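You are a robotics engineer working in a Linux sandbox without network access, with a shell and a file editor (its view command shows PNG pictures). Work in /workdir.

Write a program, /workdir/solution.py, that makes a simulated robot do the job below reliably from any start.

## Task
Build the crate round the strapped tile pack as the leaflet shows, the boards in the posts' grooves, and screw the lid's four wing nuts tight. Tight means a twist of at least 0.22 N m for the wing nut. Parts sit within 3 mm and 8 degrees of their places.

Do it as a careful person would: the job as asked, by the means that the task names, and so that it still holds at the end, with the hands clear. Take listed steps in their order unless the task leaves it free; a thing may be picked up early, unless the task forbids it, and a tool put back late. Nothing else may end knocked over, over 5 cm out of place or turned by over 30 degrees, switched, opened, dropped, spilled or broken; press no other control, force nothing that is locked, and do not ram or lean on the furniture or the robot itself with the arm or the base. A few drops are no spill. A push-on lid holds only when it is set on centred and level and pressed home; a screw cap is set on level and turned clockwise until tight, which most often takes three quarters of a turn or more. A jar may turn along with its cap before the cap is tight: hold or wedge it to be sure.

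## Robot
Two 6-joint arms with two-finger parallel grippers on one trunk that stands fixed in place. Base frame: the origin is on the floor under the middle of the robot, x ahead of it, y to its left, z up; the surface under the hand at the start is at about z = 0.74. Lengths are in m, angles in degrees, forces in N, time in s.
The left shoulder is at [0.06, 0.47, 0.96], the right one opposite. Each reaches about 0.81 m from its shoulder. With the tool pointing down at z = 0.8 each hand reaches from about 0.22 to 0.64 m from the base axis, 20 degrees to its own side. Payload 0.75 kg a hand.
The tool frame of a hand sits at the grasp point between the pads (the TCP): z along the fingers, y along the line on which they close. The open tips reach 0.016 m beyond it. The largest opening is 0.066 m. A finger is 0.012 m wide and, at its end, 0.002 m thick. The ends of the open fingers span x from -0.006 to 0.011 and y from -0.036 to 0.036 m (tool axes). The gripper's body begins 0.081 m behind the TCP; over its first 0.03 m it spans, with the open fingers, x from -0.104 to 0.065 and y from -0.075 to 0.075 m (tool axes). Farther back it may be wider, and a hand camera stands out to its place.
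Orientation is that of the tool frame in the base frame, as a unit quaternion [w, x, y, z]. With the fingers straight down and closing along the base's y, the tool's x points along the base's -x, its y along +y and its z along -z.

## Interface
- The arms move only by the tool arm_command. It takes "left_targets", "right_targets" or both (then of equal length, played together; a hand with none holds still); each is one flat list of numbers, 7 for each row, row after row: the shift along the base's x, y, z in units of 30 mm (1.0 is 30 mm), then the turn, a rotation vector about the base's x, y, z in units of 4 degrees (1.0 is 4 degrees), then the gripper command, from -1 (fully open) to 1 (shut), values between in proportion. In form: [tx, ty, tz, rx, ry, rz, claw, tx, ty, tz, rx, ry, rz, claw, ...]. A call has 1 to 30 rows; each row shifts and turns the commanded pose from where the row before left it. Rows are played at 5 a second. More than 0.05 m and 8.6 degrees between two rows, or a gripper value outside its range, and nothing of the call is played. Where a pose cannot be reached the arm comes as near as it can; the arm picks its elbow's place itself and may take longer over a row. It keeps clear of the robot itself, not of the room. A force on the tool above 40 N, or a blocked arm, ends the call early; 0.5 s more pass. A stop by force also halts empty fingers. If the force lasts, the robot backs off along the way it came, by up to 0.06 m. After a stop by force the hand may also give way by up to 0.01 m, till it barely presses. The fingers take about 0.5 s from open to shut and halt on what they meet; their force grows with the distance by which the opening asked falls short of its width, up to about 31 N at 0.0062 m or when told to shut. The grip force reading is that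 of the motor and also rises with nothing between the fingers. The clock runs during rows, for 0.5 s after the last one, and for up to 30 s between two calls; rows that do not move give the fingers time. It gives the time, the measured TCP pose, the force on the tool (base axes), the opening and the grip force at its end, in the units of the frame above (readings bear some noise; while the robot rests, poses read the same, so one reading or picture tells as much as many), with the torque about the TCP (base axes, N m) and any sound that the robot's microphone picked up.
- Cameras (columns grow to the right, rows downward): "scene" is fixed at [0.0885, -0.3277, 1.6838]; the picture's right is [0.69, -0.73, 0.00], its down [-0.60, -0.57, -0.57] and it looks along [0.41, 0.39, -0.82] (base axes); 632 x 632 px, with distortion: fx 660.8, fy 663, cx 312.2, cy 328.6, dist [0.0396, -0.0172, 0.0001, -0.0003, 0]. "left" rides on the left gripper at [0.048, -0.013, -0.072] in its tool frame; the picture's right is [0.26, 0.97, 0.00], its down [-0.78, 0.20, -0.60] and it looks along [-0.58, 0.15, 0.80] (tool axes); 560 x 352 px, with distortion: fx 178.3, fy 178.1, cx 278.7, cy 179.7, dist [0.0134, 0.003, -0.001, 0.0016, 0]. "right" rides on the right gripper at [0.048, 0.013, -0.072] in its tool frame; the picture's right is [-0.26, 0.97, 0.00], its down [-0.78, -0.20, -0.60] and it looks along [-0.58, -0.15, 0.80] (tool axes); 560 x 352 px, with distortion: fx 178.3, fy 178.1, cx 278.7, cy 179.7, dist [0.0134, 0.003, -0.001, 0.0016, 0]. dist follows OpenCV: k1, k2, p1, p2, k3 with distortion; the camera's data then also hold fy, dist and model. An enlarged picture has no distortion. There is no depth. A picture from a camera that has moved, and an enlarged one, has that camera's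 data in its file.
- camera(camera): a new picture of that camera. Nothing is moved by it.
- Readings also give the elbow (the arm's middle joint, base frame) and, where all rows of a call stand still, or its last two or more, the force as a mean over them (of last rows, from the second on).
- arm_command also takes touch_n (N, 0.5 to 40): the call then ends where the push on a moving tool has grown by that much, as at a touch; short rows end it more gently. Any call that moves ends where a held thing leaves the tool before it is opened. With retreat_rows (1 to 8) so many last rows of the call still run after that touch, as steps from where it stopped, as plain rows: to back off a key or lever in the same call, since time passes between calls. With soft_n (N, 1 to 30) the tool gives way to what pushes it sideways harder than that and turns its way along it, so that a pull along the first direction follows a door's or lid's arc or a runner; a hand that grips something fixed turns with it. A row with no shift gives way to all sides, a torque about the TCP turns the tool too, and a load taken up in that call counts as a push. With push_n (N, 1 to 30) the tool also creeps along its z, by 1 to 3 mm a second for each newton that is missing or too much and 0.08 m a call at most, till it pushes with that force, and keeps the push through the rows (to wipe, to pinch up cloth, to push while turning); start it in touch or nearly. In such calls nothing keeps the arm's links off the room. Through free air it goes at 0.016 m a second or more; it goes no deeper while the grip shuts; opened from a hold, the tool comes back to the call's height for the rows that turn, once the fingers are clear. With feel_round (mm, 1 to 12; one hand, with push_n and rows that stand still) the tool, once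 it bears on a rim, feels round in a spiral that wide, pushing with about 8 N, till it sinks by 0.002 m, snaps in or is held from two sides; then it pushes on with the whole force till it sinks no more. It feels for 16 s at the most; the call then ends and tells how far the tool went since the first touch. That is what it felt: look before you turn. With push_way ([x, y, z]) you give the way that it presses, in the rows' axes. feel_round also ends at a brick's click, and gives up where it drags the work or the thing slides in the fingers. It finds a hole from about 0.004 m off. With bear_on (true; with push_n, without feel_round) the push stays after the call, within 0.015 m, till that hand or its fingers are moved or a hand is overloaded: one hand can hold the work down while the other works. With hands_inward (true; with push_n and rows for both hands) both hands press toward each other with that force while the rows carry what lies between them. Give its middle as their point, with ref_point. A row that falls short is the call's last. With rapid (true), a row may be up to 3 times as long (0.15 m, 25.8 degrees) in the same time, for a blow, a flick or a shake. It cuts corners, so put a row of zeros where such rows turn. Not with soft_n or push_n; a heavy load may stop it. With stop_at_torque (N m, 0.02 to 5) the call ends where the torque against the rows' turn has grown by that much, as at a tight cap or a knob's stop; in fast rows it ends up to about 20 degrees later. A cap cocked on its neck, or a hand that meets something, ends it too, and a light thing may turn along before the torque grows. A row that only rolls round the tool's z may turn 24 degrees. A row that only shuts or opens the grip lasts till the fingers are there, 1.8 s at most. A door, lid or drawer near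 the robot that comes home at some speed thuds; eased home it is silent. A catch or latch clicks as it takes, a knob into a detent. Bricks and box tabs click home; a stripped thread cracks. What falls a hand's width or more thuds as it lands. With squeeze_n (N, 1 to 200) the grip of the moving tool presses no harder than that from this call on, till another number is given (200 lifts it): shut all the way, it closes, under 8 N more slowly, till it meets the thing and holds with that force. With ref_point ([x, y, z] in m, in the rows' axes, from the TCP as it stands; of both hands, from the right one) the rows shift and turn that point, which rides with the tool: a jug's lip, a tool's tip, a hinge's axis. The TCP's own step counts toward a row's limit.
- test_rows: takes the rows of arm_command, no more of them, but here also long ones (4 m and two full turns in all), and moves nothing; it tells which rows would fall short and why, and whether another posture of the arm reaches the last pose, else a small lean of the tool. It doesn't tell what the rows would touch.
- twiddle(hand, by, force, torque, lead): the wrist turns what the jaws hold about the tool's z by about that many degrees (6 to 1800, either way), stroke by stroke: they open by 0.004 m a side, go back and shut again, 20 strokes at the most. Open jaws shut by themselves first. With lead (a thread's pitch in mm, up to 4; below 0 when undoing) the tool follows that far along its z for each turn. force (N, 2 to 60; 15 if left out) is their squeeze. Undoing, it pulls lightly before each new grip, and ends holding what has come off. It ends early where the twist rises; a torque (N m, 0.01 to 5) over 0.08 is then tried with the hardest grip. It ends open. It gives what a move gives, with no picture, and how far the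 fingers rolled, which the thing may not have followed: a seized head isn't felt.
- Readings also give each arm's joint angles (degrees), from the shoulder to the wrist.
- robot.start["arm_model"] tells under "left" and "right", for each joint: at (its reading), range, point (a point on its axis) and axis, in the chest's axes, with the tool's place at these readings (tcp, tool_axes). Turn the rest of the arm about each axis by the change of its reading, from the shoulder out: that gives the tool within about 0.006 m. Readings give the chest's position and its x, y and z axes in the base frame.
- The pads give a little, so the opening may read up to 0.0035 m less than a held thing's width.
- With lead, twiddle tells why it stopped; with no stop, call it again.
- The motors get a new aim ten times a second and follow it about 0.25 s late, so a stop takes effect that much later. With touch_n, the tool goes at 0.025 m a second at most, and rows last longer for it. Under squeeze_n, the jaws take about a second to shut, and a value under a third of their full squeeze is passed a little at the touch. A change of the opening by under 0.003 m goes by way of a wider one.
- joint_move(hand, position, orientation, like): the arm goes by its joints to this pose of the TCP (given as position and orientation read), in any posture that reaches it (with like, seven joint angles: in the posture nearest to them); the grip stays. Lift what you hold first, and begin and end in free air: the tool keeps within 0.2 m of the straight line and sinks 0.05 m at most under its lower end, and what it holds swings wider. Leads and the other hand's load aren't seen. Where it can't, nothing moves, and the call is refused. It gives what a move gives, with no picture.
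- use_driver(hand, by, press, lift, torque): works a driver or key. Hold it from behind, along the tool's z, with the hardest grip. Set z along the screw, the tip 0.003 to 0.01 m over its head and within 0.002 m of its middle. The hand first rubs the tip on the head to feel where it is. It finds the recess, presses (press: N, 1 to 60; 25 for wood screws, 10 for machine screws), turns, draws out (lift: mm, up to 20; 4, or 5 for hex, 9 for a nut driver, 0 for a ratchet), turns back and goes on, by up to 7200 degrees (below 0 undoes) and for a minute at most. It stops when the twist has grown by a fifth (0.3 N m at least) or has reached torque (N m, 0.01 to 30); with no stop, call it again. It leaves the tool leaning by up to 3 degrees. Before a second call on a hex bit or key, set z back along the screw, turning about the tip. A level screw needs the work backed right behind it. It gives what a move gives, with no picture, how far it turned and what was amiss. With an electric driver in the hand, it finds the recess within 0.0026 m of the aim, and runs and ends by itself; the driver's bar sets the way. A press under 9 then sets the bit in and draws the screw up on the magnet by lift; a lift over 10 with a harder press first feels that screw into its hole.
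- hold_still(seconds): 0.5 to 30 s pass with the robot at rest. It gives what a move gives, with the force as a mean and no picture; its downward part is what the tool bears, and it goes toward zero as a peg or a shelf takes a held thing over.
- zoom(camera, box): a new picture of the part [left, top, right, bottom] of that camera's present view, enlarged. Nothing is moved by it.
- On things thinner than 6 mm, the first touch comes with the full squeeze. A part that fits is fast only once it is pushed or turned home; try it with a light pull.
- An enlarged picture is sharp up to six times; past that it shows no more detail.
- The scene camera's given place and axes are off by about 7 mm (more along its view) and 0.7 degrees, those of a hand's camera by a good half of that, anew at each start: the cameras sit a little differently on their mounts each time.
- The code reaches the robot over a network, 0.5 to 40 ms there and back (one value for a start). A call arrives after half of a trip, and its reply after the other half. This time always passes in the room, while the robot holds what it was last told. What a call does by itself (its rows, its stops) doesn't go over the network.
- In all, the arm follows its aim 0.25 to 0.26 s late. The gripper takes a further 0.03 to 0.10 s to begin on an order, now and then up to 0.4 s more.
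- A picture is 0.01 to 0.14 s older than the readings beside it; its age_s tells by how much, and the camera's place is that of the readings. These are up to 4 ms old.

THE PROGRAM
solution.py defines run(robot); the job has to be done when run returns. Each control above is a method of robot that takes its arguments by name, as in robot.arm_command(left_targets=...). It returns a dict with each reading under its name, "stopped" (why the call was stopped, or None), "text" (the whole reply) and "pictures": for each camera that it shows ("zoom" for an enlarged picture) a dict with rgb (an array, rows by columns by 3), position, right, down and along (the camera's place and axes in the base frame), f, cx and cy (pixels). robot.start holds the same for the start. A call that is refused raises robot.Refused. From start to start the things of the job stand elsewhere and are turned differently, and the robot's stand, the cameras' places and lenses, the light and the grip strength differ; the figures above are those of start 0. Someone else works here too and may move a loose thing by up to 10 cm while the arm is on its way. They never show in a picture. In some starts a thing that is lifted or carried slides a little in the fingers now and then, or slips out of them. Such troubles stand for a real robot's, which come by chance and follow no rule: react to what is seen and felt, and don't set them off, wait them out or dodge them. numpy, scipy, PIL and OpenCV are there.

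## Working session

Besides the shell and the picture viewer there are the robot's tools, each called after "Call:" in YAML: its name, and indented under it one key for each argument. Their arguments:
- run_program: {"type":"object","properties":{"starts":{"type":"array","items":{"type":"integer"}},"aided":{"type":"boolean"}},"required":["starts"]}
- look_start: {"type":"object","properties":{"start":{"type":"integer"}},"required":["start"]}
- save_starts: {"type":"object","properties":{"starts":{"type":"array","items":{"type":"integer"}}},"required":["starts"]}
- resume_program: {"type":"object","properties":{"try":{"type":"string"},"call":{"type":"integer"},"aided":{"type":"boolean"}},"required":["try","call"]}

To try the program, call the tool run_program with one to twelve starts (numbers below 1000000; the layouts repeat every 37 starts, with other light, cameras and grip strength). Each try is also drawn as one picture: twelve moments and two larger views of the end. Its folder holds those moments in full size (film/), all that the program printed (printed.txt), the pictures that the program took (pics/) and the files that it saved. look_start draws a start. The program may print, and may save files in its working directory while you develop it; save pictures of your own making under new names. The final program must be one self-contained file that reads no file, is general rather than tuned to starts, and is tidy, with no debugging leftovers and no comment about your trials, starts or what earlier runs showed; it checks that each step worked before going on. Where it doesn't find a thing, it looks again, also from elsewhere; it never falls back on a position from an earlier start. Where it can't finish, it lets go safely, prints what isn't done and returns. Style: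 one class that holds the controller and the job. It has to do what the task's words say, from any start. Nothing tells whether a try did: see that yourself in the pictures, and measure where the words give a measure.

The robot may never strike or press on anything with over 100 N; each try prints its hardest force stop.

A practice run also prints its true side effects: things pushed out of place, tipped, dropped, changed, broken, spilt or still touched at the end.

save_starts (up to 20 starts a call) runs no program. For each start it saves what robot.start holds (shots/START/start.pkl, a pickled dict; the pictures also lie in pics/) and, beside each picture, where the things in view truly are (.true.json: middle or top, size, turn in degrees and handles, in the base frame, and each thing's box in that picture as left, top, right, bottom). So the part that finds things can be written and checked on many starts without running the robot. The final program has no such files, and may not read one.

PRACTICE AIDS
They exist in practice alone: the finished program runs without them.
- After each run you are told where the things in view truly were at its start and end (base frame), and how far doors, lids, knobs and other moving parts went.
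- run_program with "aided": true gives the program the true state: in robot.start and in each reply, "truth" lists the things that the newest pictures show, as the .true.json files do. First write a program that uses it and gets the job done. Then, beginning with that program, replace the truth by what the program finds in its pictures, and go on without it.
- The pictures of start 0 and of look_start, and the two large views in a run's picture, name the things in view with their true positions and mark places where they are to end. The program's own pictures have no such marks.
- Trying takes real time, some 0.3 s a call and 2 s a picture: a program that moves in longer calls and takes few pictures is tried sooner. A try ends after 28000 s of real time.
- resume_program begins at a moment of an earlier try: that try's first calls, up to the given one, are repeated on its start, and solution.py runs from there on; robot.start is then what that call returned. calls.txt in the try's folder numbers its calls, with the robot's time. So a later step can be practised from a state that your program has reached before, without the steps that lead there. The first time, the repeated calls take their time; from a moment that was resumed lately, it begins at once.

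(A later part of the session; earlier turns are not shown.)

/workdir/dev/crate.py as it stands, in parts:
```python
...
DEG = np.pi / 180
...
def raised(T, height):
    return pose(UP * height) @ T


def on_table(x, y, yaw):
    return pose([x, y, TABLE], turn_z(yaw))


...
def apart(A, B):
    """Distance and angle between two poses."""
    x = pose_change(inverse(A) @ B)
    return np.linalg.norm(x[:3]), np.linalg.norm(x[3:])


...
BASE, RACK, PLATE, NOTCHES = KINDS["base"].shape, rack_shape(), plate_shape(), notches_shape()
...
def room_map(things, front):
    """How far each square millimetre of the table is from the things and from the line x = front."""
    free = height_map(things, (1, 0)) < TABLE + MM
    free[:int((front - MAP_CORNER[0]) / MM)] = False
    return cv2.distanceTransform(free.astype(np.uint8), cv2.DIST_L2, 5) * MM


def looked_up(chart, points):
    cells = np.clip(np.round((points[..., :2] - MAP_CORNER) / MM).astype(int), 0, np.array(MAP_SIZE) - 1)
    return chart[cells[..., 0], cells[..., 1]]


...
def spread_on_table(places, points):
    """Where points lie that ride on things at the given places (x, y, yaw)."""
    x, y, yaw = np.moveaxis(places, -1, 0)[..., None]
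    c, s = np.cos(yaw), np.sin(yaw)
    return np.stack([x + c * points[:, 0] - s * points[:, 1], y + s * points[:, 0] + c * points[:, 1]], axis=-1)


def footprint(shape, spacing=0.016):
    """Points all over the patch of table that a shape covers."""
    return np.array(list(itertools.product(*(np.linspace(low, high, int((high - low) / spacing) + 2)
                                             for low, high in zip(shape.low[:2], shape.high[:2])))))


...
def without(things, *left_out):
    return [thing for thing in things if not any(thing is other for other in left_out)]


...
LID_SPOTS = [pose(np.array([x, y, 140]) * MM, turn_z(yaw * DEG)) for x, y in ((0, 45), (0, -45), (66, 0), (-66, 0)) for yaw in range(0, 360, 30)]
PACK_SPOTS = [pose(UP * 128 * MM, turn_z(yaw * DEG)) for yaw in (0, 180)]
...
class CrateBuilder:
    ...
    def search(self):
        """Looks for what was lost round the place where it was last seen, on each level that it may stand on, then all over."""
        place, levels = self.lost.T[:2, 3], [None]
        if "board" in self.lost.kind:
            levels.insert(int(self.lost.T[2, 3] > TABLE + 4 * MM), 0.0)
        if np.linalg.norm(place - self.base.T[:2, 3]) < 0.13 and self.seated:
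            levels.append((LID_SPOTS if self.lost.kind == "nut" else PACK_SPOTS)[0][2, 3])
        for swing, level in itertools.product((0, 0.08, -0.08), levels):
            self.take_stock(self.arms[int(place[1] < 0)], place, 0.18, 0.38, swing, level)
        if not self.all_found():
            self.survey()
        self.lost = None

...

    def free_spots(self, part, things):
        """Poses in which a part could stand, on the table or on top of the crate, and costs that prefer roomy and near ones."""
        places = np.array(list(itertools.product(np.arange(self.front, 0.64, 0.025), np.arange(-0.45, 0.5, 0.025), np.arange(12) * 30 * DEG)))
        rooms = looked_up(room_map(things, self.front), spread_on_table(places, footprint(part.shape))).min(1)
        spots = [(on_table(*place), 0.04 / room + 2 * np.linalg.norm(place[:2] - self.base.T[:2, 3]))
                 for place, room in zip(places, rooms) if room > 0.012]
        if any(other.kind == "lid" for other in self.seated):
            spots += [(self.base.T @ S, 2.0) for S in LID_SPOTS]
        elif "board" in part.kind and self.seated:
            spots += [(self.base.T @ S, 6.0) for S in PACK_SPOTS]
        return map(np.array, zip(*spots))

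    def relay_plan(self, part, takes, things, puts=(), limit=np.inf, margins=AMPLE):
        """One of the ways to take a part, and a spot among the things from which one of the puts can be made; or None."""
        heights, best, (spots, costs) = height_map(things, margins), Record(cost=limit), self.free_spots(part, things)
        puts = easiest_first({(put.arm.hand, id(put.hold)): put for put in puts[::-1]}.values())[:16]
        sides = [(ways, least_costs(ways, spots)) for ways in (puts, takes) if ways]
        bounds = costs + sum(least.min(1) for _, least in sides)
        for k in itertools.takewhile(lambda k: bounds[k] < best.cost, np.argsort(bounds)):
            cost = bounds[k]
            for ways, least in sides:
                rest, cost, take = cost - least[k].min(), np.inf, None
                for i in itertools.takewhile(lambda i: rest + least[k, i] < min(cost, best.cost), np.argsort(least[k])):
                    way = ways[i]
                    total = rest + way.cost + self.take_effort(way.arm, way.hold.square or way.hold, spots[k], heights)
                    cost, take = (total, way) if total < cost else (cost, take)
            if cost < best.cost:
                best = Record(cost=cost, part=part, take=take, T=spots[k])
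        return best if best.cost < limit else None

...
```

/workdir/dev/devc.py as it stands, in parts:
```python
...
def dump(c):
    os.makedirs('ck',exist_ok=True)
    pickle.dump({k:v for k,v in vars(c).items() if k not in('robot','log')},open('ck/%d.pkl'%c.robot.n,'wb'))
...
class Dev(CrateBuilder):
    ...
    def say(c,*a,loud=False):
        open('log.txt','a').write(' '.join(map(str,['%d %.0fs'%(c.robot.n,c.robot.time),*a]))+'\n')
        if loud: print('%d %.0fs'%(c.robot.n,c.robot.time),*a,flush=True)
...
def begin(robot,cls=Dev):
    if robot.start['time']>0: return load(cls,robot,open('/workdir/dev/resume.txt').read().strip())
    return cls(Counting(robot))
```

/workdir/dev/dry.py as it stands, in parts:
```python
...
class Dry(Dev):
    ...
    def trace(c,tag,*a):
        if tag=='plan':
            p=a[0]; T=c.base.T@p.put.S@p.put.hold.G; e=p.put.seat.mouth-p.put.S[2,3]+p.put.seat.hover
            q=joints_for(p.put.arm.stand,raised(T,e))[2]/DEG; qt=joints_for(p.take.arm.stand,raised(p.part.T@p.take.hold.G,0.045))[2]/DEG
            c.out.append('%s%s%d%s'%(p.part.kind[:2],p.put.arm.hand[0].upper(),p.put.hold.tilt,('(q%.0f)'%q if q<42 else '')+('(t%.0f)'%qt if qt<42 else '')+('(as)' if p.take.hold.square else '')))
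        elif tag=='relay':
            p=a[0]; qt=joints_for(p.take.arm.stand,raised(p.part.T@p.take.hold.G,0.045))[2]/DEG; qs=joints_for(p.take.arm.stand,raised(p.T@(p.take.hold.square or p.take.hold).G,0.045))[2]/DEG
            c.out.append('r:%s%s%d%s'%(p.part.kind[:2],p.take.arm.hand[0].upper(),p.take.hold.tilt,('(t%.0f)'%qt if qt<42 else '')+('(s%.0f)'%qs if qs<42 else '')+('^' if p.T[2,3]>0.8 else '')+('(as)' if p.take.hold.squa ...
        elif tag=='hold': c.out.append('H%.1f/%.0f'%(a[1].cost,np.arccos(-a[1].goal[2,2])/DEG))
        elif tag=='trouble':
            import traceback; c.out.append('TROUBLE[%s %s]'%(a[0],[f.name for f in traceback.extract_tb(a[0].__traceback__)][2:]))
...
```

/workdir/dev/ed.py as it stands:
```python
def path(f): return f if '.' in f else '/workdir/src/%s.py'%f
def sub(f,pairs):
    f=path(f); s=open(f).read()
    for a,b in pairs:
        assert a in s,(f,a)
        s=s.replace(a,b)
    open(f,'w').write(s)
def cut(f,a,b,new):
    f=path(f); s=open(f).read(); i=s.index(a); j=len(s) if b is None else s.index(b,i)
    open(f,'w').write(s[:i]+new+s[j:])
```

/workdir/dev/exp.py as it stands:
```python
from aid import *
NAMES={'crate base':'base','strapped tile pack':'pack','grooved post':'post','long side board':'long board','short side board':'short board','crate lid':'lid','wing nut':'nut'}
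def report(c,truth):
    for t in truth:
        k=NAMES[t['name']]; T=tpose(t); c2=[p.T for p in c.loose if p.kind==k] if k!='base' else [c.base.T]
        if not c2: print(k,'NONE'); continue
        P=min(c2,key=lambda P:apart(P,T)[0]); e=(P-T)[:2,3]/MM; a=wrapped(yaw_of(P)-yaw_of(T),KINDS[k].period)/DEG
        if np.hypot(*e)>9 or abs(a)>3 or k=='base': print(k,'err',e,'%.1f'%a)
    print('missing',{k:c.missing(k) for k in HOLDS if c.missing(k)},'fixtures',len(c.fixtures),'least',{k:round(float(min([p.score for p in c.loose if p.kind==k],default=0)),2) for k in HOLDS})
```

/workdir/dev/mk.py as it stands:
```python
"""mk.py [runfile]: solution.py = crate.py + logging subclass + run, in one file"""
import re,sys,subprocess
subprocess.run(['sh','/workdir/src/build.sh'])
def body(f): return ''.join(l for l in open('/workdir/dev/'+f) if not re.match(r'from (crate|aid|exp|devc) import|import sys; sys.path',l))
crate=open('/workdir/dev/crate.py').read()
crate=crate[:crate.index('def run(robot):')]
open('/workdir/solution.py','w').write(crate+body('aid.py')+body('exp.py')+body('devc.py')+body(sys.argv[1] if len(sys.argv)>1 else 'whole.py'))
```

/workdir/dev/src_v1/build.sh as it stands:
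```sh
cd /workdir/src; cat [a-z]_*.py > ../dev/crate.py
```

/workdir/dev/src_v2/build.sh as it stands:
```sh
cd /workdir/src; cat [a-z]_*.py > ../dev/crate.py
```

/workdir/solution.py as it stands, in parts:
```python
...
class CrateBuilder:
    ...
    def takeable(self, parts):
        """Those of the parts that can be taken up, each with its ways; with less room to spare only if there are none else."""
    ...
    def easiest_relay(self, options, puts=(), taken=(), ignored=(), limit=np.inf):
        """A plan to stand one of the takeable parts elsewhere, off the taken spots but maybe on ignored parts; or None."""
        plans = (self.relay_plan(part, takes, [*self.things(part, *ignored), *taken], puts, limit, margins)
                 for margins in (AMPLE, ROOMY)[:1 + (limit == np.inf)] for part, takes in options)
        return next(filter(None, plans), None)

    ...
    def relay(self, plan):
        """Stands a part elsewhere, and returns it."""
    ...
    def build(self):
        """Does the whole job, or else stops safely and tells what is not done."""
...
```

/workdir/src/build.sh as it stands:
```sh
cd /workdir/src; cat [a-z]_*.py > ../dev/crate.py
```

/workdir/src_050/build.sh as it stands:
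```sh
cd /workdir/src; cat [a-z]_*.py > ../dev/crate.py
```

View /workdir/dev/a.png

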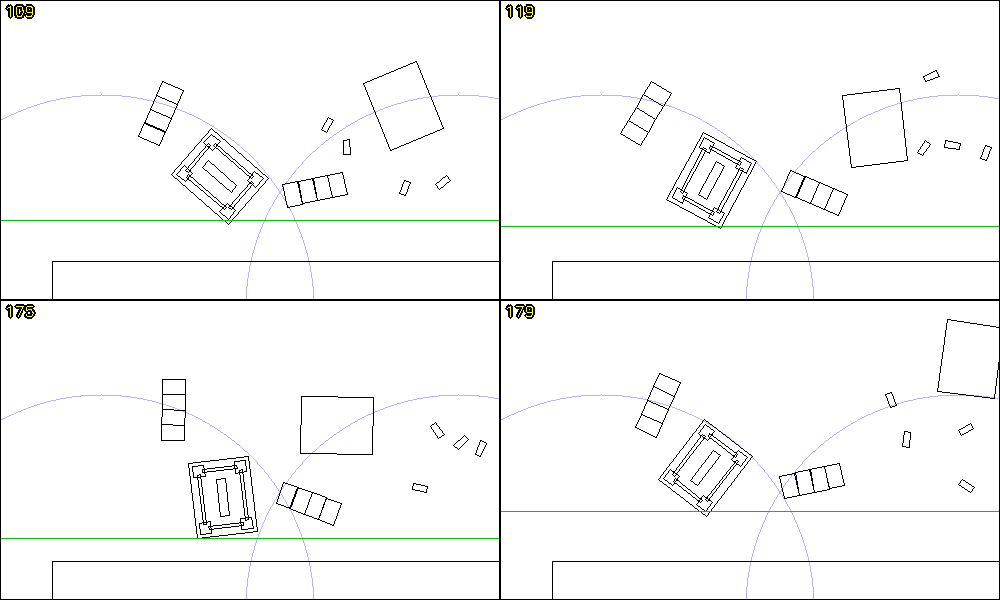

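```bash
cd /workdir/dev; cat > /tmp/e1.py <<'EOF'
import sys; sys.path.insert(0,'/workdir/dev')
from ed import *
cut('g_handle','    def free_spots(','    def relay_plan','''    def roomy_spots(self, part, things, points):
        """Poses at the points that keep a part clear of the things, with costs that prefer roomy and near ones."""
        places = np.array([(x, y, yaw * DEG) for x, y in points for yaw in range(0, 360, 30)]).reshape(-1, 3)
        rooms = looked_up(room_map(things, self.front), spread_on_table(places, footprint(part.shape))).min(1)
        return [(on_table(*place), 0.04 / room + 2 * np.linalg.norm(place[:2] - self.base.T[:2, 3]))
                for place, room in zip(places, rooms) if room > 0.012]

    def free_spots(self, part, things):
        """Poses in which a part could stand, and their costs: on the table, on top of the crate, or on an empty rack."""
        spots = self.roomy_spots(part, things, itertools.product(np.arange(self.front, 0.64, 0.025), np.arange(-0.45, 0.5, 0.025)))
        if any(other.kind == "lid" for other in self.seated):
            spots += [(self.base.T @ S, 2.0) for S in LID_SPOTS]
        elif "board" in part.kind and self.seated:
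            spots += [(self.base.T @ S, 6.0) for S in PACK_SPOTS]
        elif part.kind == "lid":
            racks = [thing for thing in things if thing.shape is RACK]
            middles = [(a.T + b.T)[:2, 3] / 2 for a, b in itertools.combinations(racks, 2) if apart(a.T, b.T)[0] < 0.05]
            spots += [(raised(T, RACK.high[2]), cost + 6) for T, cost in self.roomy_spots(part, without(things, *racks), middles)]
        return map(np.array, zip(*spots))

''')
sub('f_look',[
('''        if np.linalg.norm(place - self.base.T[:2, 3]) < 0.13 and self.seated:
''','''        if self.lost.kind == "lid":
            levels.append(RACK.high[2])
        elif np.linalg.norm(place - self.base.T[:2, 3]) < 0.13 and self.seated:
'''),
])
EOF
python3 /tmp/e1.py; sh ../src/build.sh; sed -i "s/('^' if p.T\[2,3\]>0.8 else '')/('^' if p.T[2,3]>0.75 else '')/" dry.py; V=1 OMP_NUM_THREADS=1 python3 dry3.py 74 109 119 175 179 154 | cut -c1-240
```

```text
74 n13 minq 40 room 17 12s relays 4 paL10 poL0 poL10 MOVED:post poL0(q40) r:shL40(t40) shL0 r:shR10 shL20 loL0 loL0(t41) loL0(as) TROUBLE[there is no way to bring the next part into reach ['fill_seat', 'within_grasp', 'relay']]
109 n18 minq 42 room 13 14s relays 11 r:poL0 r:nuR10 paL10 poL0 shL10 r:shR10 shL20 loL0 r:shR0 shL30 loL0(as) r:nuR0 r:liR0^ liL40 r:nuR40^ nuL0 r:nuR30^
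119 n18 minq 42 room 19 11s relays 10 r:poL0 paL20 poL0 shL10 r:shR0 shL0 loL0 loL10 r:liR0^ liL20 r:nuR0 nuL0 r:nuR10
175 n18 minq 41 room 13 12s relays 6 paL0 poL0 shL0 shL10 loL0 shL20 r:shR0 loL40(t41) r:liR0^ liL10 r:nuR0 nuL0
179 n18 minq 33 room 10 14s relays 11 r:poL0 paL10 poL0 poL10 shL10 r:shR10 shL0 loL0 loL0(as) r:liR30^ MOVED:lid r:liR-30^ r:liL40 liL0 r:nuR0 nuL0
154 n18 minq 42 room 10 12s relays 8 r:poL0 paL10 poL0 shL10 shL20 loL0 r:shR0 shL0 r:liR10^ liL10 r:nuR0 nuL0 r:nuR20
Not done: the lid, the wing nuts, because there is no way to bring the next part into reach.
```

```bash
cd /workdir/dev; cat > whole_rack.py <<'EOF'
import sys; sys.path.insert(0,'/workdir/dev')
from devc import *
class Rack(Dev):
    forced=False; only=False
    def free_spots(c,part,things):
        spots,costs=super().free_spots(part,things)
        return (spots,costs+100*(spots[:,2,3]<0.75)) if c.only else (spots,costs)
    def within_grasp(c,parts,puts):
        if parts[0].kind=='lid' and not c.forced and c.base.T[1,3]>0.05:
            c.forced=c.only=True
            plan=c.easiest_relay(c.takeable(parts),[p for p in puts if p.arm.hand=='left'],limit=50); c.only=False
            if plan: c.say('FORCED rack relay',loud=True); c.relay(plan)
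        return super().within_grasp(parts,puts)
def run(robot):
    c=begin(robot,Rack); t=time.process_time()
    try: c.build()
    finally:
        dump(c); c.say('seated',len(c.seated),'cpu %.0f'%(time.process_time()-t),loud=True)
EOF
python3 mk.py whole_rack.py; rm -rf ../src_052; cp -r ../src ../src_052; python3 -c "import ast;ast.parse(open('/workdir/solution.py').read())"
```

```text
(no output)
```

Call:
run_program:
  starts: [161,168,184,164,166,148,167,169,170,171,172,175]

```text
start 161: the program ran to its end; ended at 2045 s after 1360 calls; force stops 0; side effects: none; picture: runs/052_start161/film.png
truly, at the start (base frame, m): crate base middle [0.329, 0.063, 0.815], turned -2.0 degrees; strapped tile pack middle [0.473, 0.458, 0.79], turned 27.0 degrees; grooved post middle [0.271, 0.513, 0.792], turned 171.0 degrees; grooved post middle [0.544, 0.117, 0.792], turned -75.0 degrees; grooved post middle [0.603, 0.518, 0.792], turned -11.0 degrees; grooved post middle [0.337, 0.328, 0.792], turned 61.0 degrees; long side board middle [0.416, 0.316, 0.774], turned -89.0 degrees; long side board middle [0.456, 0.317, 0.774], turned -89.0 degrees; long side board middle [0.496, 0.318, 0.774], turned -89.0 degrees; long side board middle [0.536, 0.319, 0.774], turned -89.0 degrees; short side board middle [0.291, -0.231, 0.774], turned 4.0 degrees; short side board middle [0.288, -0.191, 0.774], turned 4.0 degrees; short side board middle [0.286, -0.151, 0.774], turned 4.0 degrees; short side board middle [0.283, -0.111, 0.774], turned 4.0 degrees; crate lid middle [0.482, -0.165, 0.756], turned -95.0 degrees; wing nut middle [0.602, -0.218, 0.75], turned -70.0 degrees
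truly, at the end (base frame, m): crate base middle [0.3, 0.012, 0.815], turned -2.0 degrees; strapped tile pack middle [0.3, 0.013, 0.818], turned 178.0 degrees; grooved post middle [0.226, 0.069, 0.82], turned -92.0 degrees; grooved post middle [0.372, -0.046, 0.82], turned 88.0 degrees; grooved post middle [0.376, 0.064, 0.82], turned 179.0 degrees; grooved post middle [0.223, -0.041, 0.82], turned 0.0 degrees; long side board middle [0.297, -0.043, 0.846], turned 178.0 degrees; long side board middle [0.301, 0.067, 0.846], turned 178.0 degrees; long side board middle [0.297, -0.043, 0.794], turned 178.0 degrees; long side board middle [0.301, 0.067, 0.794], turned 178.0 degrees; short side board middle [0.374, 0.01, 0.846], turned -92.0 degrees; crate lid middle [0.299, 0.011, 0.888], turned -2.0 degrees; wing nut middle [0.373, -0.045, 0.89], turned 65.0 degrees; wing nut middle [0.223, -0.041, 0.89], turned 114.0 degrees; wing nut middle [0.376, 0.064, 0.89], turned 143.0 degrees; wing nut middle [0.226, 0.069, 0.89], turned 131.0 degrees
717 1028s TROUBLE the lid is not where it was ['<lambda>', 'fill_seat', 'pick', 'grasp', 'refit', 'lose']
1360 2044s seated 18 cpu 190

start 168: the program ran to its end; ended at 2097 s after 1440 calls; force stops 0; side effects: none; picture: runs/052_start168/film.png
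truly, at the start (base frame, m): crate base middle [0.483, -0.06, 0.815], turned 6.0 degrees; strapped tile pack middle [0.581, 0.302, 0.79], turned 23.0 degrees; grooved post middle [0.377, 0.278, 0.792], turned 2.0 degrees; grooved post middle [0.637, 0.056, 0.792], turned 41.0 degrees; grooved post middle [0.295, 0.004, 0.792], turned 78.0 degrees; grooved post middle [0.457, 0.369, 0.792], turned -123.0 degrees; long side board middle [0.414, 0.166, 0.774], turned -91.0 degrees; long side board middle [0.454, 0.165, 0.774], turned -91.0 degrees; long side board middle [0.494, 0.164, 0.774], turned -91.0 degrees; long side board middle [0.534, 0.163, 0.774], turned -91.0 degrees; short side board middle [0.295, -0.308, 0.774], turned -21.0 degrees; short side board middle [0.309, -0.271, 0.774], turned -21.0 degrees; short side board middle [0.323, -0.233, 0.774], turned -21.0 degrees; short side board middle [0.337, -0.196, 0.774], turned -21.0 degrees; crate lid middle [0.654, -0.356, 0.756], turned -176.0 degrees; wing nut middle [0.449, -0.214, 0.75], turned -135.0 degrees
truly, at the end (base frame, m): crate base middle [0.321, -0.033, 0.815], turned -7.0 degrees; strapped tile pack middle [0.321, -0.032, 0.818], turned -7.0 degrees; grooved post middle [0.254, 0.031, 0.82], turned -97.0 degrees; grooved post middle [0.389, -0.097, 0.82], turned 83.0 degrees; grooved post middle [0.24, -0.078, 0.82], turned -6.0 degrees; grooved post middle [0.402, 0.013, 0.82], turned 173.0 degrees; long side board middle [0.328, 0.022, 0.794], turned 173.0 degrees; long side board middle [0.314, -0.087, 0.794], turned 173.0 degrees; long side board middle [0.328, 0.022, 0.846], turned 173.0 degrees; long side board middle [0.315, -0.087, 0.846], turned -7.0 degrees; short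 side board middle [0.247, -0.023, 0.846], turned 82.0 degrees; short side board middle [0.247, -0.024, 0.794], turned -98.0 degrees; crate lid middle [0.321, -0.034, 0.888], turned 173.0 degrees; wing nut middle [0.389, -0.097, 0.89], turned -93.0 degrees; wing nut middle [0.24, -0.078, 0.89], turned 111.0 degrees; wing nut middle [0.402, 0.012, 0.89], turned 167.0 degrees
1385 2019s TROUBLE the nut does not get tight ['<lambda>', 'fill_seat', 'tighten', 'run_down']
1395 2032s TROUBLE the crate is not where it was ['<lambda>', 'fill_seat', 'tighten', 'measure', 'lose']
1440 2097s seated 18 cpu 180

start 184: the program ran to its end; ended at 2541 s after 1687 calls; force stops 2, the hardest at 40 N; side effects: none; picture: runs/052_start184/film.png
truly, at the start (base frame, m): crate base middle [0.526, -0.048, 0.815], turned 178.0 degrees; strapped tile pack middle [0.675, 0.414, 0.79], turned -18.0 degrees; grooved post middle [0.554, 0.396, 0.792], turned 87.0 degrees; grooved post middle [0.492, 0.412, 0.792], turned -105.0 degrees; grooved post middle [0.459, 0.22, 0.792], turned -107.0 degrees; grooved post middle [0.437, 0.098, 0.792], turned 162.0 degrees; long side board middle [0.528, 0.155, 0.774], turned -104.0 degrees; long side board middle [0.567, 0.146, 0.774], turned -104.0 degrees; long side board middle [0.606, 0.136, 0.774], turned -104.0 degrees; long side board middle [0.645, 0.127, 0.774], turned -104.0 degrees; short side board middle [0.459, -0.307, 0.774], turned 8.0 degrees; short side board middle [0.454, -0.267, 0.774], turned 8.0 degrees; short side board middle [0.448, -0.228, 0.774], turned 8.0 degrees; short side board middle [0.442, -0.188, 0.774], turned 8.0 degrees; crate lid middle [0.615, -0.245, 0.756], turned -90.0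 degrees; wing nut middle [0.502, -0.495, 0.75], turned -130.0 degrees
truly, at the end (base frame, m): crate base middle [0.4, 0.195, 0.815], turned 89.0 degrees; strapped tile pack middle [0.4, 0.195, 0.818], turned -90.0 degrees; grooved post middle [0.454, 0.12, 0.82], turned 92.0 degrees; grooved post middle [0.344, 0.121, 0.82], turned -1.0 degrees; grooved post middle [0.455, 0.269, 0.82], turned 178.0 degrees; grooved post middle [0.345, 0.271, 0.82], turned -91.0 degrees; long side board middle [0.454, 0.194, 0.794], turned 89.0 degrees; long side board middle [0.345, 0.196, 0.794], turned 90.0 degrees; long side board middle [0.454, 0.194, 0.846], turned 89.0 degrees; long side board middle [0.345, 0.197, 0.846], turned 89.0 degrees; short side board middle [0.399, 0.12, 0.794], turned -1.0 degrees; short side board middle [0.4, 0.27, 0.846], turned 179.0 degrees; short side board middle [0.399, 0.12, 0.846], turned -1.0 degrees; crate lid middle [0.4, 0.195, 0.888], turned 89.0 degrees; wing nut middle [0.346, 0.271, 0.89], turned 9.0 degrees; wing nut middle [0.344, 0.121, 0.89], turned 144.0 degrees
841 1185s TROUBLE the long board is not where it was ['<lambda>', 'fill_seat', 'pick', 'grasp', 'refit', 'lose']
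1687 2541s seated 18 cpu 166

start 164: the program ran to its end; ended at 2157 s after 1459 calls; force stops 0; side effects: none; picture: runs/052_start164/film.png
truly, at the start (base frame, m): crate base middle [0.416, 0.108, 0.815], turned -3.0 degrees; strapped tile pack middle [0.458, 0.456, 0.79], turned 27.0 degrees; grooved post middle [0.333, 0.253, 0.792], turned 105.0 degrees; grooved post middle [0.479, 0.565, 0.792], turned -137.0 degrees; grooved post middle [0.288, 0.319, 0.792], turned 15.0 degrees; grooved post middle [0.29, 0.472, 0.792], turned 100.0 degrees; long side board middle [0.438, 0.312, 0.774], turned -106.0 degrees; long side board middle [0.477, 0.301, 0.774], turned -106.0 degrees; long side board middle [0.515, 0.29, 0.774], turned -106.0 degrees; long side board middle [0.554, 0.279, 0.774], turned -106.0 degrees; short side board middle [0.285, -0.195, 0.774], turned 0.0 degrees; short side board middle [0.285, -0.155, 0.774], turned 0.0 degrees; short side board middle [0.285, -0.115, 0.774], turned 0.0 degrees; short side board middle [0.285, -0.075, 0.774], turned 0.0 degrees; crate lid middle [0.486, -0.115, 0.756], turned 178.0 degrees; wing nut middle [0.264, 0.108, 0.75], turned 20.0 degrees
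truly, at the end (base frame, m): crate base middle [0.329, 0.127, 0.815], turned -3.0 degrees; strapped tile pack middle [0.328, 0.127, 0.818], turned 177.0 degrees; grooved post middle [0.251, 0.076, 0.82], turned -3.0 degrees; grooved post middle [0.257, 0.185, 0.82], turned -97.0 degrees; long side board middle [0.331, 0.18, 0.794], turned -3.0 degrees; long side board middle [0.326, 0.072, 0.794], turned -3.0 degrees; long side board middle [0.332, 0.18, 0.846], turned -3.0 degrees; long side board middle [0.325, 0.072, 0.846], turned -3.0 degrees; crate lid middle [0.329, 0.126, 0.888], turned 177.0 degrees; wing nut middle [0.407, 0.178, 0.89], turned 154.0 degrees; wing nut middle [0.401, 0.068, 0.89], turned -37.0 degrees; wing nut middle [0.257, 0.185, 0.89], turned -44.0 degrees; wing nut middle [0.251, 0.076, 0.89], turned 124.0 degrees; board holder middle [0.494, 0.296, 0.751], turned -106.0 degrees
769 1059s FORCED rack relay
980 1393s TROUBLE the nut is not where it was ['<lambda>', 'fill_seat', 'within_grasp', 'within_grasp', 'relay', 'pick', 'grasp', 'refit', 'lose']
1459 2157s seated 18 cpu 170

start 166: the program ran to its end; ended at 2220 s after 1521 calls; force stops 0; side effects: none; picture: runs/052_start166/film.png
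truly, at the start (base frame, m): crate base middle [0.37, -0.001, 0.815], turned 141.0 degrees; strapped tile pack middle [0.515, 0.348, 0.79], turned -22.0 degrees; grooved post middle [0.601, 0.117, 0.792], turned 133.0 degrees; grooved post middle [0.376, 0.399, 0.792], turned 60.0 degrees; grooved post middle [0.26, 0.18, 0.792], turned -40.0 degrees; grooved post middle [0.473, 0.443, 0.792], turned 25.0 degrees; long side board middle [0.372, 0.24, 0.774], turned -100.0 degrees; long side board middle [0.411, 0.233, 0.774], turned -100.0 degrees; long side board middle [0.451, 0.226, 0.774], turned -100.0 degrees; long side board middle [0.49, 0.219, 0.774], turned -100.0 degrees; short side board middle [0.272, -0.289, 0.774], turned -25.0 degrees; short side board middle [0.289, -0.252, 0.774], turned -25.0 degrees; short side board middle [0.306, -0.216, 0.774], turned -25.0 degrees; short side board middle [0.322, -0.179, 0.774], turned -25.0 degrees; crate lid middle [0.465, -0.25, 0.756], turned -94.0 degrees; wing nut middle [0.353, -0.465, 0.75], turned -174.0 degrees
truly, at the end (base frame, m): crate base middle [0.317, 0.001, 0.815], turned 91.0 degrees; strapped tile pack middle [0.317, 0.001, 0.818], turned -89.0 degrees; grooved post middle [0.373, -0.073, 0.82], turned 93.0 degrees; grooved post middle [0.262, 0.074, 0.82], turned -86.0 degrees; grooved post middle [0.371, 0.077, 0.82], turned -179.0 degrees; grooved post middle [0.263, -0.076, 0.82], turned 1.0 degrees; long side board middle [0.263, -0.001, 0.794], turned 90.0 degrees; long side board middle [0.371, 0.002, 0.846], turned 91.0 degrees; long side board middle [0.263, -0.001, 0.846], turned 90.0 degrees; long side board middle [0.372, 0.001, 0.794], turned 91.0 degrees; short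 side board middle [0.316, 0.076, 0.846], turned -179.0 degrees; short side board middle [0.317, 0.076, 0.794], turned -179.0 degrees; short side board middle [0.318, -0.075, 0.794], turned 1.0 degrees; crate lid middle [0.318, 0.001, 0.888], turned -89.0 degrees; wing nut middle [0.264, -0.075, 0.89], turned 55.0 degrees; wing nut middle [0.371, 0.077, 0.89], turned -48.0 degrees
172 211s TROUBLE the pack has slid in the fingers ['<lambda>', 'fill_seat', 'enter', 'insist_on_grip']
465 611s TROUBLE the short board has slid in the fingers ['<lambda>', 'fill_seat', 'enter', 'insist_on_grip']
840 1150s TROUBLE the nut is not where it was ['<lambda>', 'fill_seat', 'pick', 'grasp', 'refit', 'lose']
914 1253s TROUBLE the nut has slid in the fingers ['<lambda>', 'fill_seat', 'enter', 'insist_on_grip']
1521 2220s seated 18 cpu 167

start 148: the program ran to its end; ended at 2487 s after 1598 calls; force stops 0; side effects: none; picture: runs/052_start148/film.png
truly, at the start (base frame, m): crate base middle [0.495, 0.088, 0.815], turned -89.0 degrees; strapped tile pack middle [0.549, 0.462, 0.79], turned -33.0 degrees; grooved post middle [0.455, 0.267, 0.792], turned 82.0 degrees; grooved post middle [0.348, 0.129, 0.792], turned -2.0 degrees; grooved post middle [0.674, 0.348, 0.792], turned 88.0 degrees; grooved post middle [0.503, 0.561, 0.792], turned 1.0 degrees; long side board middle [0.513, 0.277, 0.774], turned -91.0 degrees; long side board middle [0.553, 0.276, 0.774], turned -91.0 degrees; long side board middle [0.593, 0.275, 0.774], turned -91.0 degrees; long side board middle [0.633, 0.275, 0.774], turned -91.0 degrees; short side board middle [0.304, -0.133, 0.774], turned -20.0 degrees; short side board middle [0.318, -0.095, 0.774], turned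 -20.0 degrees; short side board middle [0.332, -0.058, 0.774], turned -20.0 degrees; short side board middle [0.346, -0.02, 0.774], turned -20.0 degrees; crate lid middle [0.53, -0.154, 0.756], turned 89.0 degrees; wing nut middle [0.361, -0.233, 0.75], turned -31.0 degrees
truly, at the end (base frame, m): crate base middle [0.344, 0.1, 0.815], turned -85.0 degrees; strapped tile pack middle [0.344, 0.1, 0.818], turned -85.0 degrees; grooved post middle [0.392, 0.179, 0.82], turned -173.0 degrees; grooved post middle [0.404, 0.029, 0.82], turned 96.0 degrees; grooved post middle [0.296, 0.02, 0.82], turned 4.0 degrees; grooved post middle [0.283, 0.17, 0.82], turned -84.0 degrees; long side board middle [0.399, 0.105, 0.794], turned -86.0 degrees; long side board middle [0.289, 0.095, 0.794], turned -85.0 degrees; long side board middle [0.399, 0.105, 0.846], turned -86.0 degrees; long side board middle [0.29, 0.095, 0.846], turned 95.0 degrees; short side board middle [0.338, 0.174, 0.846], turned 4.0 degrees; short side board middle [0.35, 0.025, 0.794], turned -175.0 degrees; short side board middle [0.338, 0.174, 0.794], turned 4.0 degrees; short side board middle [0.35, 0.025, 0.846], turned -175.0 degrees; crate lid middle [0.345, 0.1, 0.888], turned 95.0 degrees; wing nut middle [0.282, 0.17, 0.89], turned -44.0 degrees
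783 1056s FORCED rack relay
1349 2027s TROUBLE the nut does not get tight ['<lambda>', 'fill_seat', 'tighten', 'run_down']
1357 2038s TROUBLE the crate is not where it was ['<lambda>', 'fill_seat', 'tighten', 'measure', 'lose']
1415 2214s TROUBLE the nut does not get tight ['<lambda>', 'fill_seat', 'tighten', 'run_down']
1598 2487s seated 18 cpu 160

start 167: the program ran to its end; ended at 2058 s after 1398 calls; force stops 0; side effects: none; picture: runs/052_start167/film.png
truly, at the start (base frame, m): crate base middle [0.448, 0.01, 0.815], turned -68.0 degrees; strapped tile pack middle [0.47, 0.369, 0.79], turned -38.0 degrees; grooved post middle [0.278, 0.0, 0.792], turned -62.0 degrees; grooved post middle [0.378, 0.435, 0.792], turned -91.0 degrees; grooved post middle [0.664, 0.4, 0.792], turned -19.0 degrees; grooved post middle [0.587, 0.271, 0.792], turned 74.0 degrees; long side board middle [0.346, 0.268, 0.774], turned -107.0 degrees; long side board middle [0.384, 0.256, 0.774], turned -107.0 degrees; long side board middle [0.422, 0.244, 0.774], turned -107.0 degrees; long side board middle [0.46, 0.232, 0.774], turned -107.0 degrees; short side board middle [0.273, -0.286, 0.774], turned -5.0 degrees; short side board middle [0.277, -0.246, 0.774], turned -5.0 degrees; short side board middle [0.28, -0.206, 0.774], turned -5.0 degrees; short side board middle [0.283, -0.166, 0.774], turned -5.0 degrees; crate lid middle [0.518, -0.257, 0.756], turned -161.0 degrees; wing nut middle [0.465, -0.466, 0.75], turned 155.0 degrees
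truly, at the end (base frame, m): crate base middle [0.329, 0.007, 0.815], turned -93.0 degrees; strapped tile pack middle [0.33, 0.008, 0.818], turned 87.0 degrees; grooved post middle [0.27, -0.065, 0.82], turned -2.0 degrees; grooved post middle [0.388, 0.08, 0.82], turned -180.0 degrees; grooved post middle [0.381, -0.07, 0.82], turned 89.0 degrees; grooved post middle [0.278, 0.085, 0.82], turned -94.0 degrees; long side board middle [0.385, 0.005, 0.846], turned 87.0 degrees; long side board middle [0.274, 0.01, 0.846], turned -93.0 degrees; long side board middle [0.384, 0.005, 0.794], turned 87.0 degrees; long side board middle [0.273, 0.011, 0.794], turned 87.0 degrees; short side board middle [0.332, 0.082, 0.794], turned -3.0 degrees; short side board middle [0.333, 0.082, 0.846], turned 177.0 degrees; short side board middle [0.325, -0.067, 0.846], turned -3.0 degrees; short side board middle [0.325, -0.067, 0.794], turned -3.0 degrees; crate lid middle [0.328, 0.006, 0.888], turned 87.0 degrees; wing nut middle [0.271, -0.065, 0.89], turned -68.0 degrees
960 1355s TROUBLE the nut is not where it was ['<lambda>', 'fill_seat', 'pick', 'grasp', 'refit', 'lose']
1398 2058s seated 18 cpu 155

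start 169: the program ran to its end; ended at 2128 s after 1454 calls; force stops 0; side effects: none; picture: runs/052_start169/film.png
truly, at the start (base frame, m): crate base middle [0.541, -0.067, 0.815], turned -172.0 degrees; strapped tile pack middle [0.498, 0.304, 0.79], turned 13.0 degrees; grooved post middle [0.439, 0.077, 0.792], turned -133.0 degrees; grooved post middle [0.379, 0.297, 0.792], turned 159.0 degrees; grooved post middle [0.296, -0.043, 0.792], turned -61.0 degrees; grooved post middle [0.355, 0.227, 0.792], turned -65.0 degrees; long side board middle [0.525, 0.123, 0.774], turned -68.0 degrees; long side board middle [0.562, 0.138, 0.774], turned -68.0 degrees; long side board middle [0.599, 0.153, 0.774], turned -68.0 degrees; long side board middle [0.636, 0.168, 0.774], turned -68.0 degrees; short side board middle [0.319, -0.225, 0.774], turned 7.0 degrees; short side board middle [0.314, -0.185, 0.774], turned 7.0 degrees; short side board middle [0.309, -0.145, 0.774], turned 7.0 degrees; short side board middle [0.304, -0.106, 0.774], turned 7.0 degrees; crate lid middle [0.484, -0.292, 0.756], turned -100.0 degrees; wing nut middle [0.267, -0.443, 0.75], turned 99.0 degrees
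truly, at the end (base frame, m): crate base middle [0.33, 0.024, 0.815], turned 168.0 degrees; strapped tile pack middle [0.33, 0.023, 0.818], turned -11.0 degrees; grooved post middle [0.415, 0.063, 0.82], turned 167.0 degrees; grooved post middle [0.392, -0.045, 0.82], turned 75.0 degrees; grooved post middle [0.246, -0.015, 0.82], turned -8.0 degrees; grooved post middle [0.268, 0.093, 0.82], turned -102.0 degrees; long side board middle [0.341, 0.078, 0.794], turned 168.0 degrees; long side board middle [0.319, -0.029, 0.794], turned -12.0 degrees; long side board middle [0.342, 0.078, 0.846], turned 168.0 degrees; long side board middle [0.319, -0.029, 0.846], turned -12.0 degrees; short side board middle [0.257, 0.04, 0.846], turned 78.0 degrees; short side board middle [0.404, 0.009, 0.794], turned -101.0 degrees; short side board middle [0.256, 0.04, 0.794], turned 78.0 degrees; short side board middle [0.404, 0.009, 0.846], turned -101.0 degrees; crate lid middle [0.331, 0.025, 0.888], turned -12.0 degrees; wing nut middle [0.415, 0.062, 0.89], turned -6.0 degrees
853 1168s TROUBLE the nut has slid in the fingers ['<lambda>', 'fill_seat', 'enter', 'insist_on_grip']
1454 2128s seated 18 cpu 195

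start 170: the program ran to its end; ended at 2110 s after 1446 calls; force stops 1, the hardest at 40 N; side effects: none; picture: runs/052_start170/film.png
truly, at the start (base frame, m): crate base middle [0.472, 0.01, 0.815], turned -110.0 degrees; strapped tile pack middle [0.508, 0.391, 0.79], turned -5.0 degrees; grooved post middle [0.437, 0.174, 0.792], turned 105.0 degrees; grooved post middle [0.667, 0.088, 0.792], turned -150.0 degrees; grooved post middle [0.34, 0.344, 0.792], turned 83.0 degrees; grooved post middle [0.426, 0.225, 0.792], turned -179.0 degrees; long side board middle [0.533, 0.225, 0.774], turned -89.0 degrees; long side board middle [0.573, 0.225, 0.774], turned -89.0 degrees; long side board middle [0.613, 0.226, 0.774], turned -89.0 degrees; long side board middle [0.653, 0.227, 0.774], turned -89.0 degrees; short side board middle [0.41, -0.281, 0.774], turned 2.0 degrees; short side board middle [0.409, -0.241, 0.774], turned 2.0 degrees; short side board middle [0.407, -0.201, 0.774], turned 2.0 degrees; short side board middle [0.406, -0.161, 0.774], turned 2.0 degrees; crate lid middle [0.574, -0.235, 0.756], turned -84.0 degrees; wing nut middle [0.606, -0.445, 0.75], turned 2.0 degrees
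truly, at the end (base frame, m): crate base middle [0.364, 0.003, 0.815], turned -92.0 degrees; strapped tile pack middle [0.365, 0.004, 0.818], turned -92.0 degrees; grooved post middle [0.312, 0.08, 0.82], turned -92.0 degrees; grooved post middle [0.417, -0.074, 0.82], turned 88.0 degrees; grooved post middle [0.308, -0.069, 0.82], turned -3.0 degrees; grooved post middle [0.421, 0.077, 0.82], turned 178.0 degrees; long side board middle [0.31, 0.005, 0.794], turned 88.0 degrees; long side board middle [0.419, 0.0, 0.794], turned -92.0 degrees; long side board middle [0.31, 0.005, 0.846], turned -92.0 degrees; long side board middle [0.419, 0.002, 0.846], turned -91.0 degrees; short side board middle [0.367, 0.079, 0.794], turned 178.0 degrees; short side board middle [0.362, -0.072, 0.794], turned -2.0 degrees; short side board middle [0.367, 0.078, 0.846], turned -2.0 degrees; crate lid middle [0.365, 0.003, 0.888], turned -92.0 degrees; wing nut middle [0.417, -0.073, 0.89], turned -129.0 degrees; wing nut middle [0.307, -0.07, 0.89], turned 59.0 degrees
1446 2110s seated 18 cpu 174

start 171: the program ran to its end; ended at 2140 s after 1446 calls; force stops 0; side effects: none; picture: runs/052_start171/film.png
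truly, at the start (base frame, m): crate base middle [0.357, 0.091, 0.815], turned 152.0 degrees; strapped tile pack middle [0.534, 0.452, 0.79], turned 29.0 degrees; grooved post middle [0.418, 0.247, 0.792], turned -138.0 degrees; grooved post middle [0.22, 0.301, 0.792], turned -123.0 degrees; grooved post middle [0.37, 0.512, 0.792], turned -73.0 degrees; grooved post middle [0.491, 0.295, 0.792], turned 9.0 degrees; long side board middle [0.31, 0.386, 0.774], turned -104.0 degrees; long side board middle [0.349, 0.377, 0.774], turned -104.0 degrees; long side board middle [0.388, 0.367, 0.774], turned -104.0 degrees; long side board middle [0.426, 0.358, 0.774], turned -104.0 degrees; short side board middle [0.288, -0.19, 0.774], turned 2.0 degrees; short side board middle [0.286, -0.15, 0.774], turned 2.0 degrees; short side board middle [0.284, -0.111, 0.774], turned 2.0 degrees; short side board middle [0.283, -0.071, 0.774], turned 2.0 degrees; crate lid middle [0.457, -0.164, 0.756], turned -86.0 degrees; wing nut middle [0.614, -0.267, 0.75], turned -3.0 degrees
truly, at the end (base frame, m): crate base middle [0.317, 0.052, 0.815], turned 156.0 degrees; strapped tile pack middle [0.318, 0.053, 0.818], turned 156.0 degrees; grooved post middle [0.226, 0.032, 0.82], turned -21.0 degrees; grooved post middle [0.364, -0.028, 0.82], turned 63.0 degrees; grooved post middle [0.27, 0.132, 0.82], turned -119.0 degrees; grooved post middle [0.408, 0.073, 0.82], turned 157.0 degrees; long side board middle [0.339, 0.101, 0.846], turned 157.0 degrees; long side board middle [0.296, 0.003, 0.846], turned -23.0 degrees; long side board middle [0.34, 0.101, 0.794], turned 157.0 degrees; long side board middle [0.296, 0.003, 0.794], turned -23.0 degrees; short side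 board middle [0.248, 0.082, 0.794], turned -113.0 degrees; crate lid middle [0.318, 0.053, 0.888], turned -23.0 degrees; wing nut middle [0.27, 0.133, 0.89], turned 131.0 degrees; wing nut middle [0.408, 0.072, 0.89], turned 153.0 degrees; wing nut middle [0.364, -0.028, 0.89], turned -125.0 degrees; wing nut middle [0.226, 0.032, 0.89], turned 77.0 degrees
658 921s TROUBLE the short board has slid in the fingers ['<lambda>', 'fill_seat', 'enter', 'insist_on_grip']
1446 2140s seated 18 cpu 223

start 172: the program ran to its end; ended at 2345 s after 1583 calls; force stops 0; side effects: none; picture: runs/052_start172/film.png
truly, at the start (base frame, m): crate base middle [0.441, 0.089, 0.815], turned -162.0 degrees; strapped tile pack middle [0.556, 0.444, 0.79], turned -2.0 degrees; grooved post middle [0.672, 0.397, 0.792], turned -102.0 degrees; grooved post middle [0.449, 0.524, 0.792], turned 81.0 degrees; grooved post middle [0.309, 0.314, 0.792], turned 86.0 degrees; grooved post middle [0.346, 0.382, 0.792], turned -69.0 degrees; long side board middle [0.46, 0.285, 0.774], turned -90.0 degrees; long side board middle [0.5, 0.285, 0.774], turned -90.0 degrees; long side board middle [0.54, 0.285, 0.774], turned -90.0 degrees; long side board middle [0.58, 0.285, 0.774], turned -90.0 degrees; short side board middle [0.326, -0.253, 0.774], turned -8.0 degrees; short side board middle [0.332, -0.213, 0.774], turned -8.0 degrees; short side board middle [0.337, -0.173, 0.774], turned -8.0 degrees; short side board middle [0.343, -0.134, 0.774], turned -8.0 degrees; crate lid middle [0.527, -0.136, 0.756], turned -90.0 degrees; wing nut middle [0.647, -0.233, 0.75], turned 0.0 degrees
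truly, at the end (base frame, m): crate base middle [0.351, 0.109, 0.815], turned -142.0 degrees; strapped tile pack middle [0.351, 0.11, 0.818], turned 38.0 degrees; grooved post middle [0.444, 0.113, 0.82], turned 127.0 degrees; grooved post middle [0.326, 0.02, 0.82], turned 35.0 degrees; grooved post middle [0.375, 0.199, 0.82], turned -142.0 degrees; grooved post middle [0.258, 0.106, 0.82], turned -51.0 degrees; long side board middle [0.386, 0.066, 0.794], turned 39.0 degrees; long side board middle [0.317, 0.153, 0.794], turned 38.0 degrees; long side board middle [0.385, 0.066, 0.846], turned 38.0 degrees; long side board middle [0.317, 0.152, 0.846], turned 38.0 degrees; short side board middle [0.293, 0.063, 0.846], turned -52.0 degrees; short side board middle [0.409, 0.156, 0.846], turned 129.0 degrees; short side board middle [0.292, 0.063, 0.794], turned -52.0 degrees; crate lid middle [0.351, 0.11, 0.888], turned -142.0 degrees; wing nut middle [0.258, 0.106, 0.89], turned 115.0 degrees; wing nut middle [0.326, 0.02, 0.89], turned -74.0 degrees
1583 2345s seated 18 cpu 185

start 175: the program ran to its end; ended at 1962 s after 1396 calls; force stops 0; side effects: none; picture: runs/052_start175/film.png
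truly, at the start (base frame, m): crate base middle [0.308, -0.006, 0.815], turned 172.0 degrees; strapped tile pack middle [0.565, 0.33, 0.79], turned 28.0 degrees; grooved post middle [0.523, -0.096, 0.792], turned -138.0 degrees; grooved post middle [0.459, 0.448, 0.792], turned 130.0 degrees; grooved post middle [0.555, 0.166, 0.792], turned -167.0 degrees; grooved post middle [0.352, 0.367, 0.792], turned 76.0 degrees; long side board middle [0.335, 0.212, 0.774], turned -96.0 degrees; long side board middle [0.375, 0.208, 0.774], turned -96.0 degrees; long side board middle [0.415, 0.204, 0.774], turned -96.0 degrees; long side board middle [0.454, 0.199, 0.774], turned -96.0 degrees; short side board middle [0.286, -0.356, 0.774], turned 9.0 degrees; short side board middle [0.279, -0.317, 0.774], turned 9.0 degrees; short side board middle [0.273, -0.277, 0.774], turned 9.0 degrees; short side board middle [0.267, -0.238, 0.774], turned 9.0 degrees; crate lid middle [0.459, -0.311, 0.756], turned -95.0 degrees; wing nut middle [0.276, -0.485, 0.75], turned -42.0 degrees
truly, at the end (base frame, m): crate base middle [0.307, 0.0, 0.815], turned 179.0 degrees; strapped tile pack middle [0.308, 0.001, 0.818], turned -1.0 degrees; grooved post middle [0.231, -0.053, 0.82], turned 2.0 degrees; grooved post middle [0.382, 0.053, 0.82], turned 177.0 degrees; grooved post middle [0.381, -0.056, 0.82], turned 86.0 degrees; grooved post middle [0.233, 0.057, 0.82], turned -92.0 degrees; long side board middle [0.308, 0.055, 0.794], turned -1.0 degrees; long side board middle [0.306, -0.054, 0.794], turned -1.0 degrees; long side board middle [0.308, 0.055, 0.846], turned -1.0 degrees; long side board middle [0.307, -0.054, 0.846], turned 179.0 degrees; crate lid middle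 [0.306, 0.0, 0.888], turned 179.0 degrees; wing nut middle [0.231, -0.053, 0.89], turned 112.0 degrees; wing nut middle [0.383, 0.054, 0.89], turned 164.0 degrees; wing nut middle [0.233, 0.057, 0.89], turned 116.0 degrees; wing nut middle [0.381, -0.056, 0.89], turned 98.0 degrees; board holder middle [0.276, -0.297, 0.751], turned 9.0 degrees
1396 1962s seated 18 cpu 211
```

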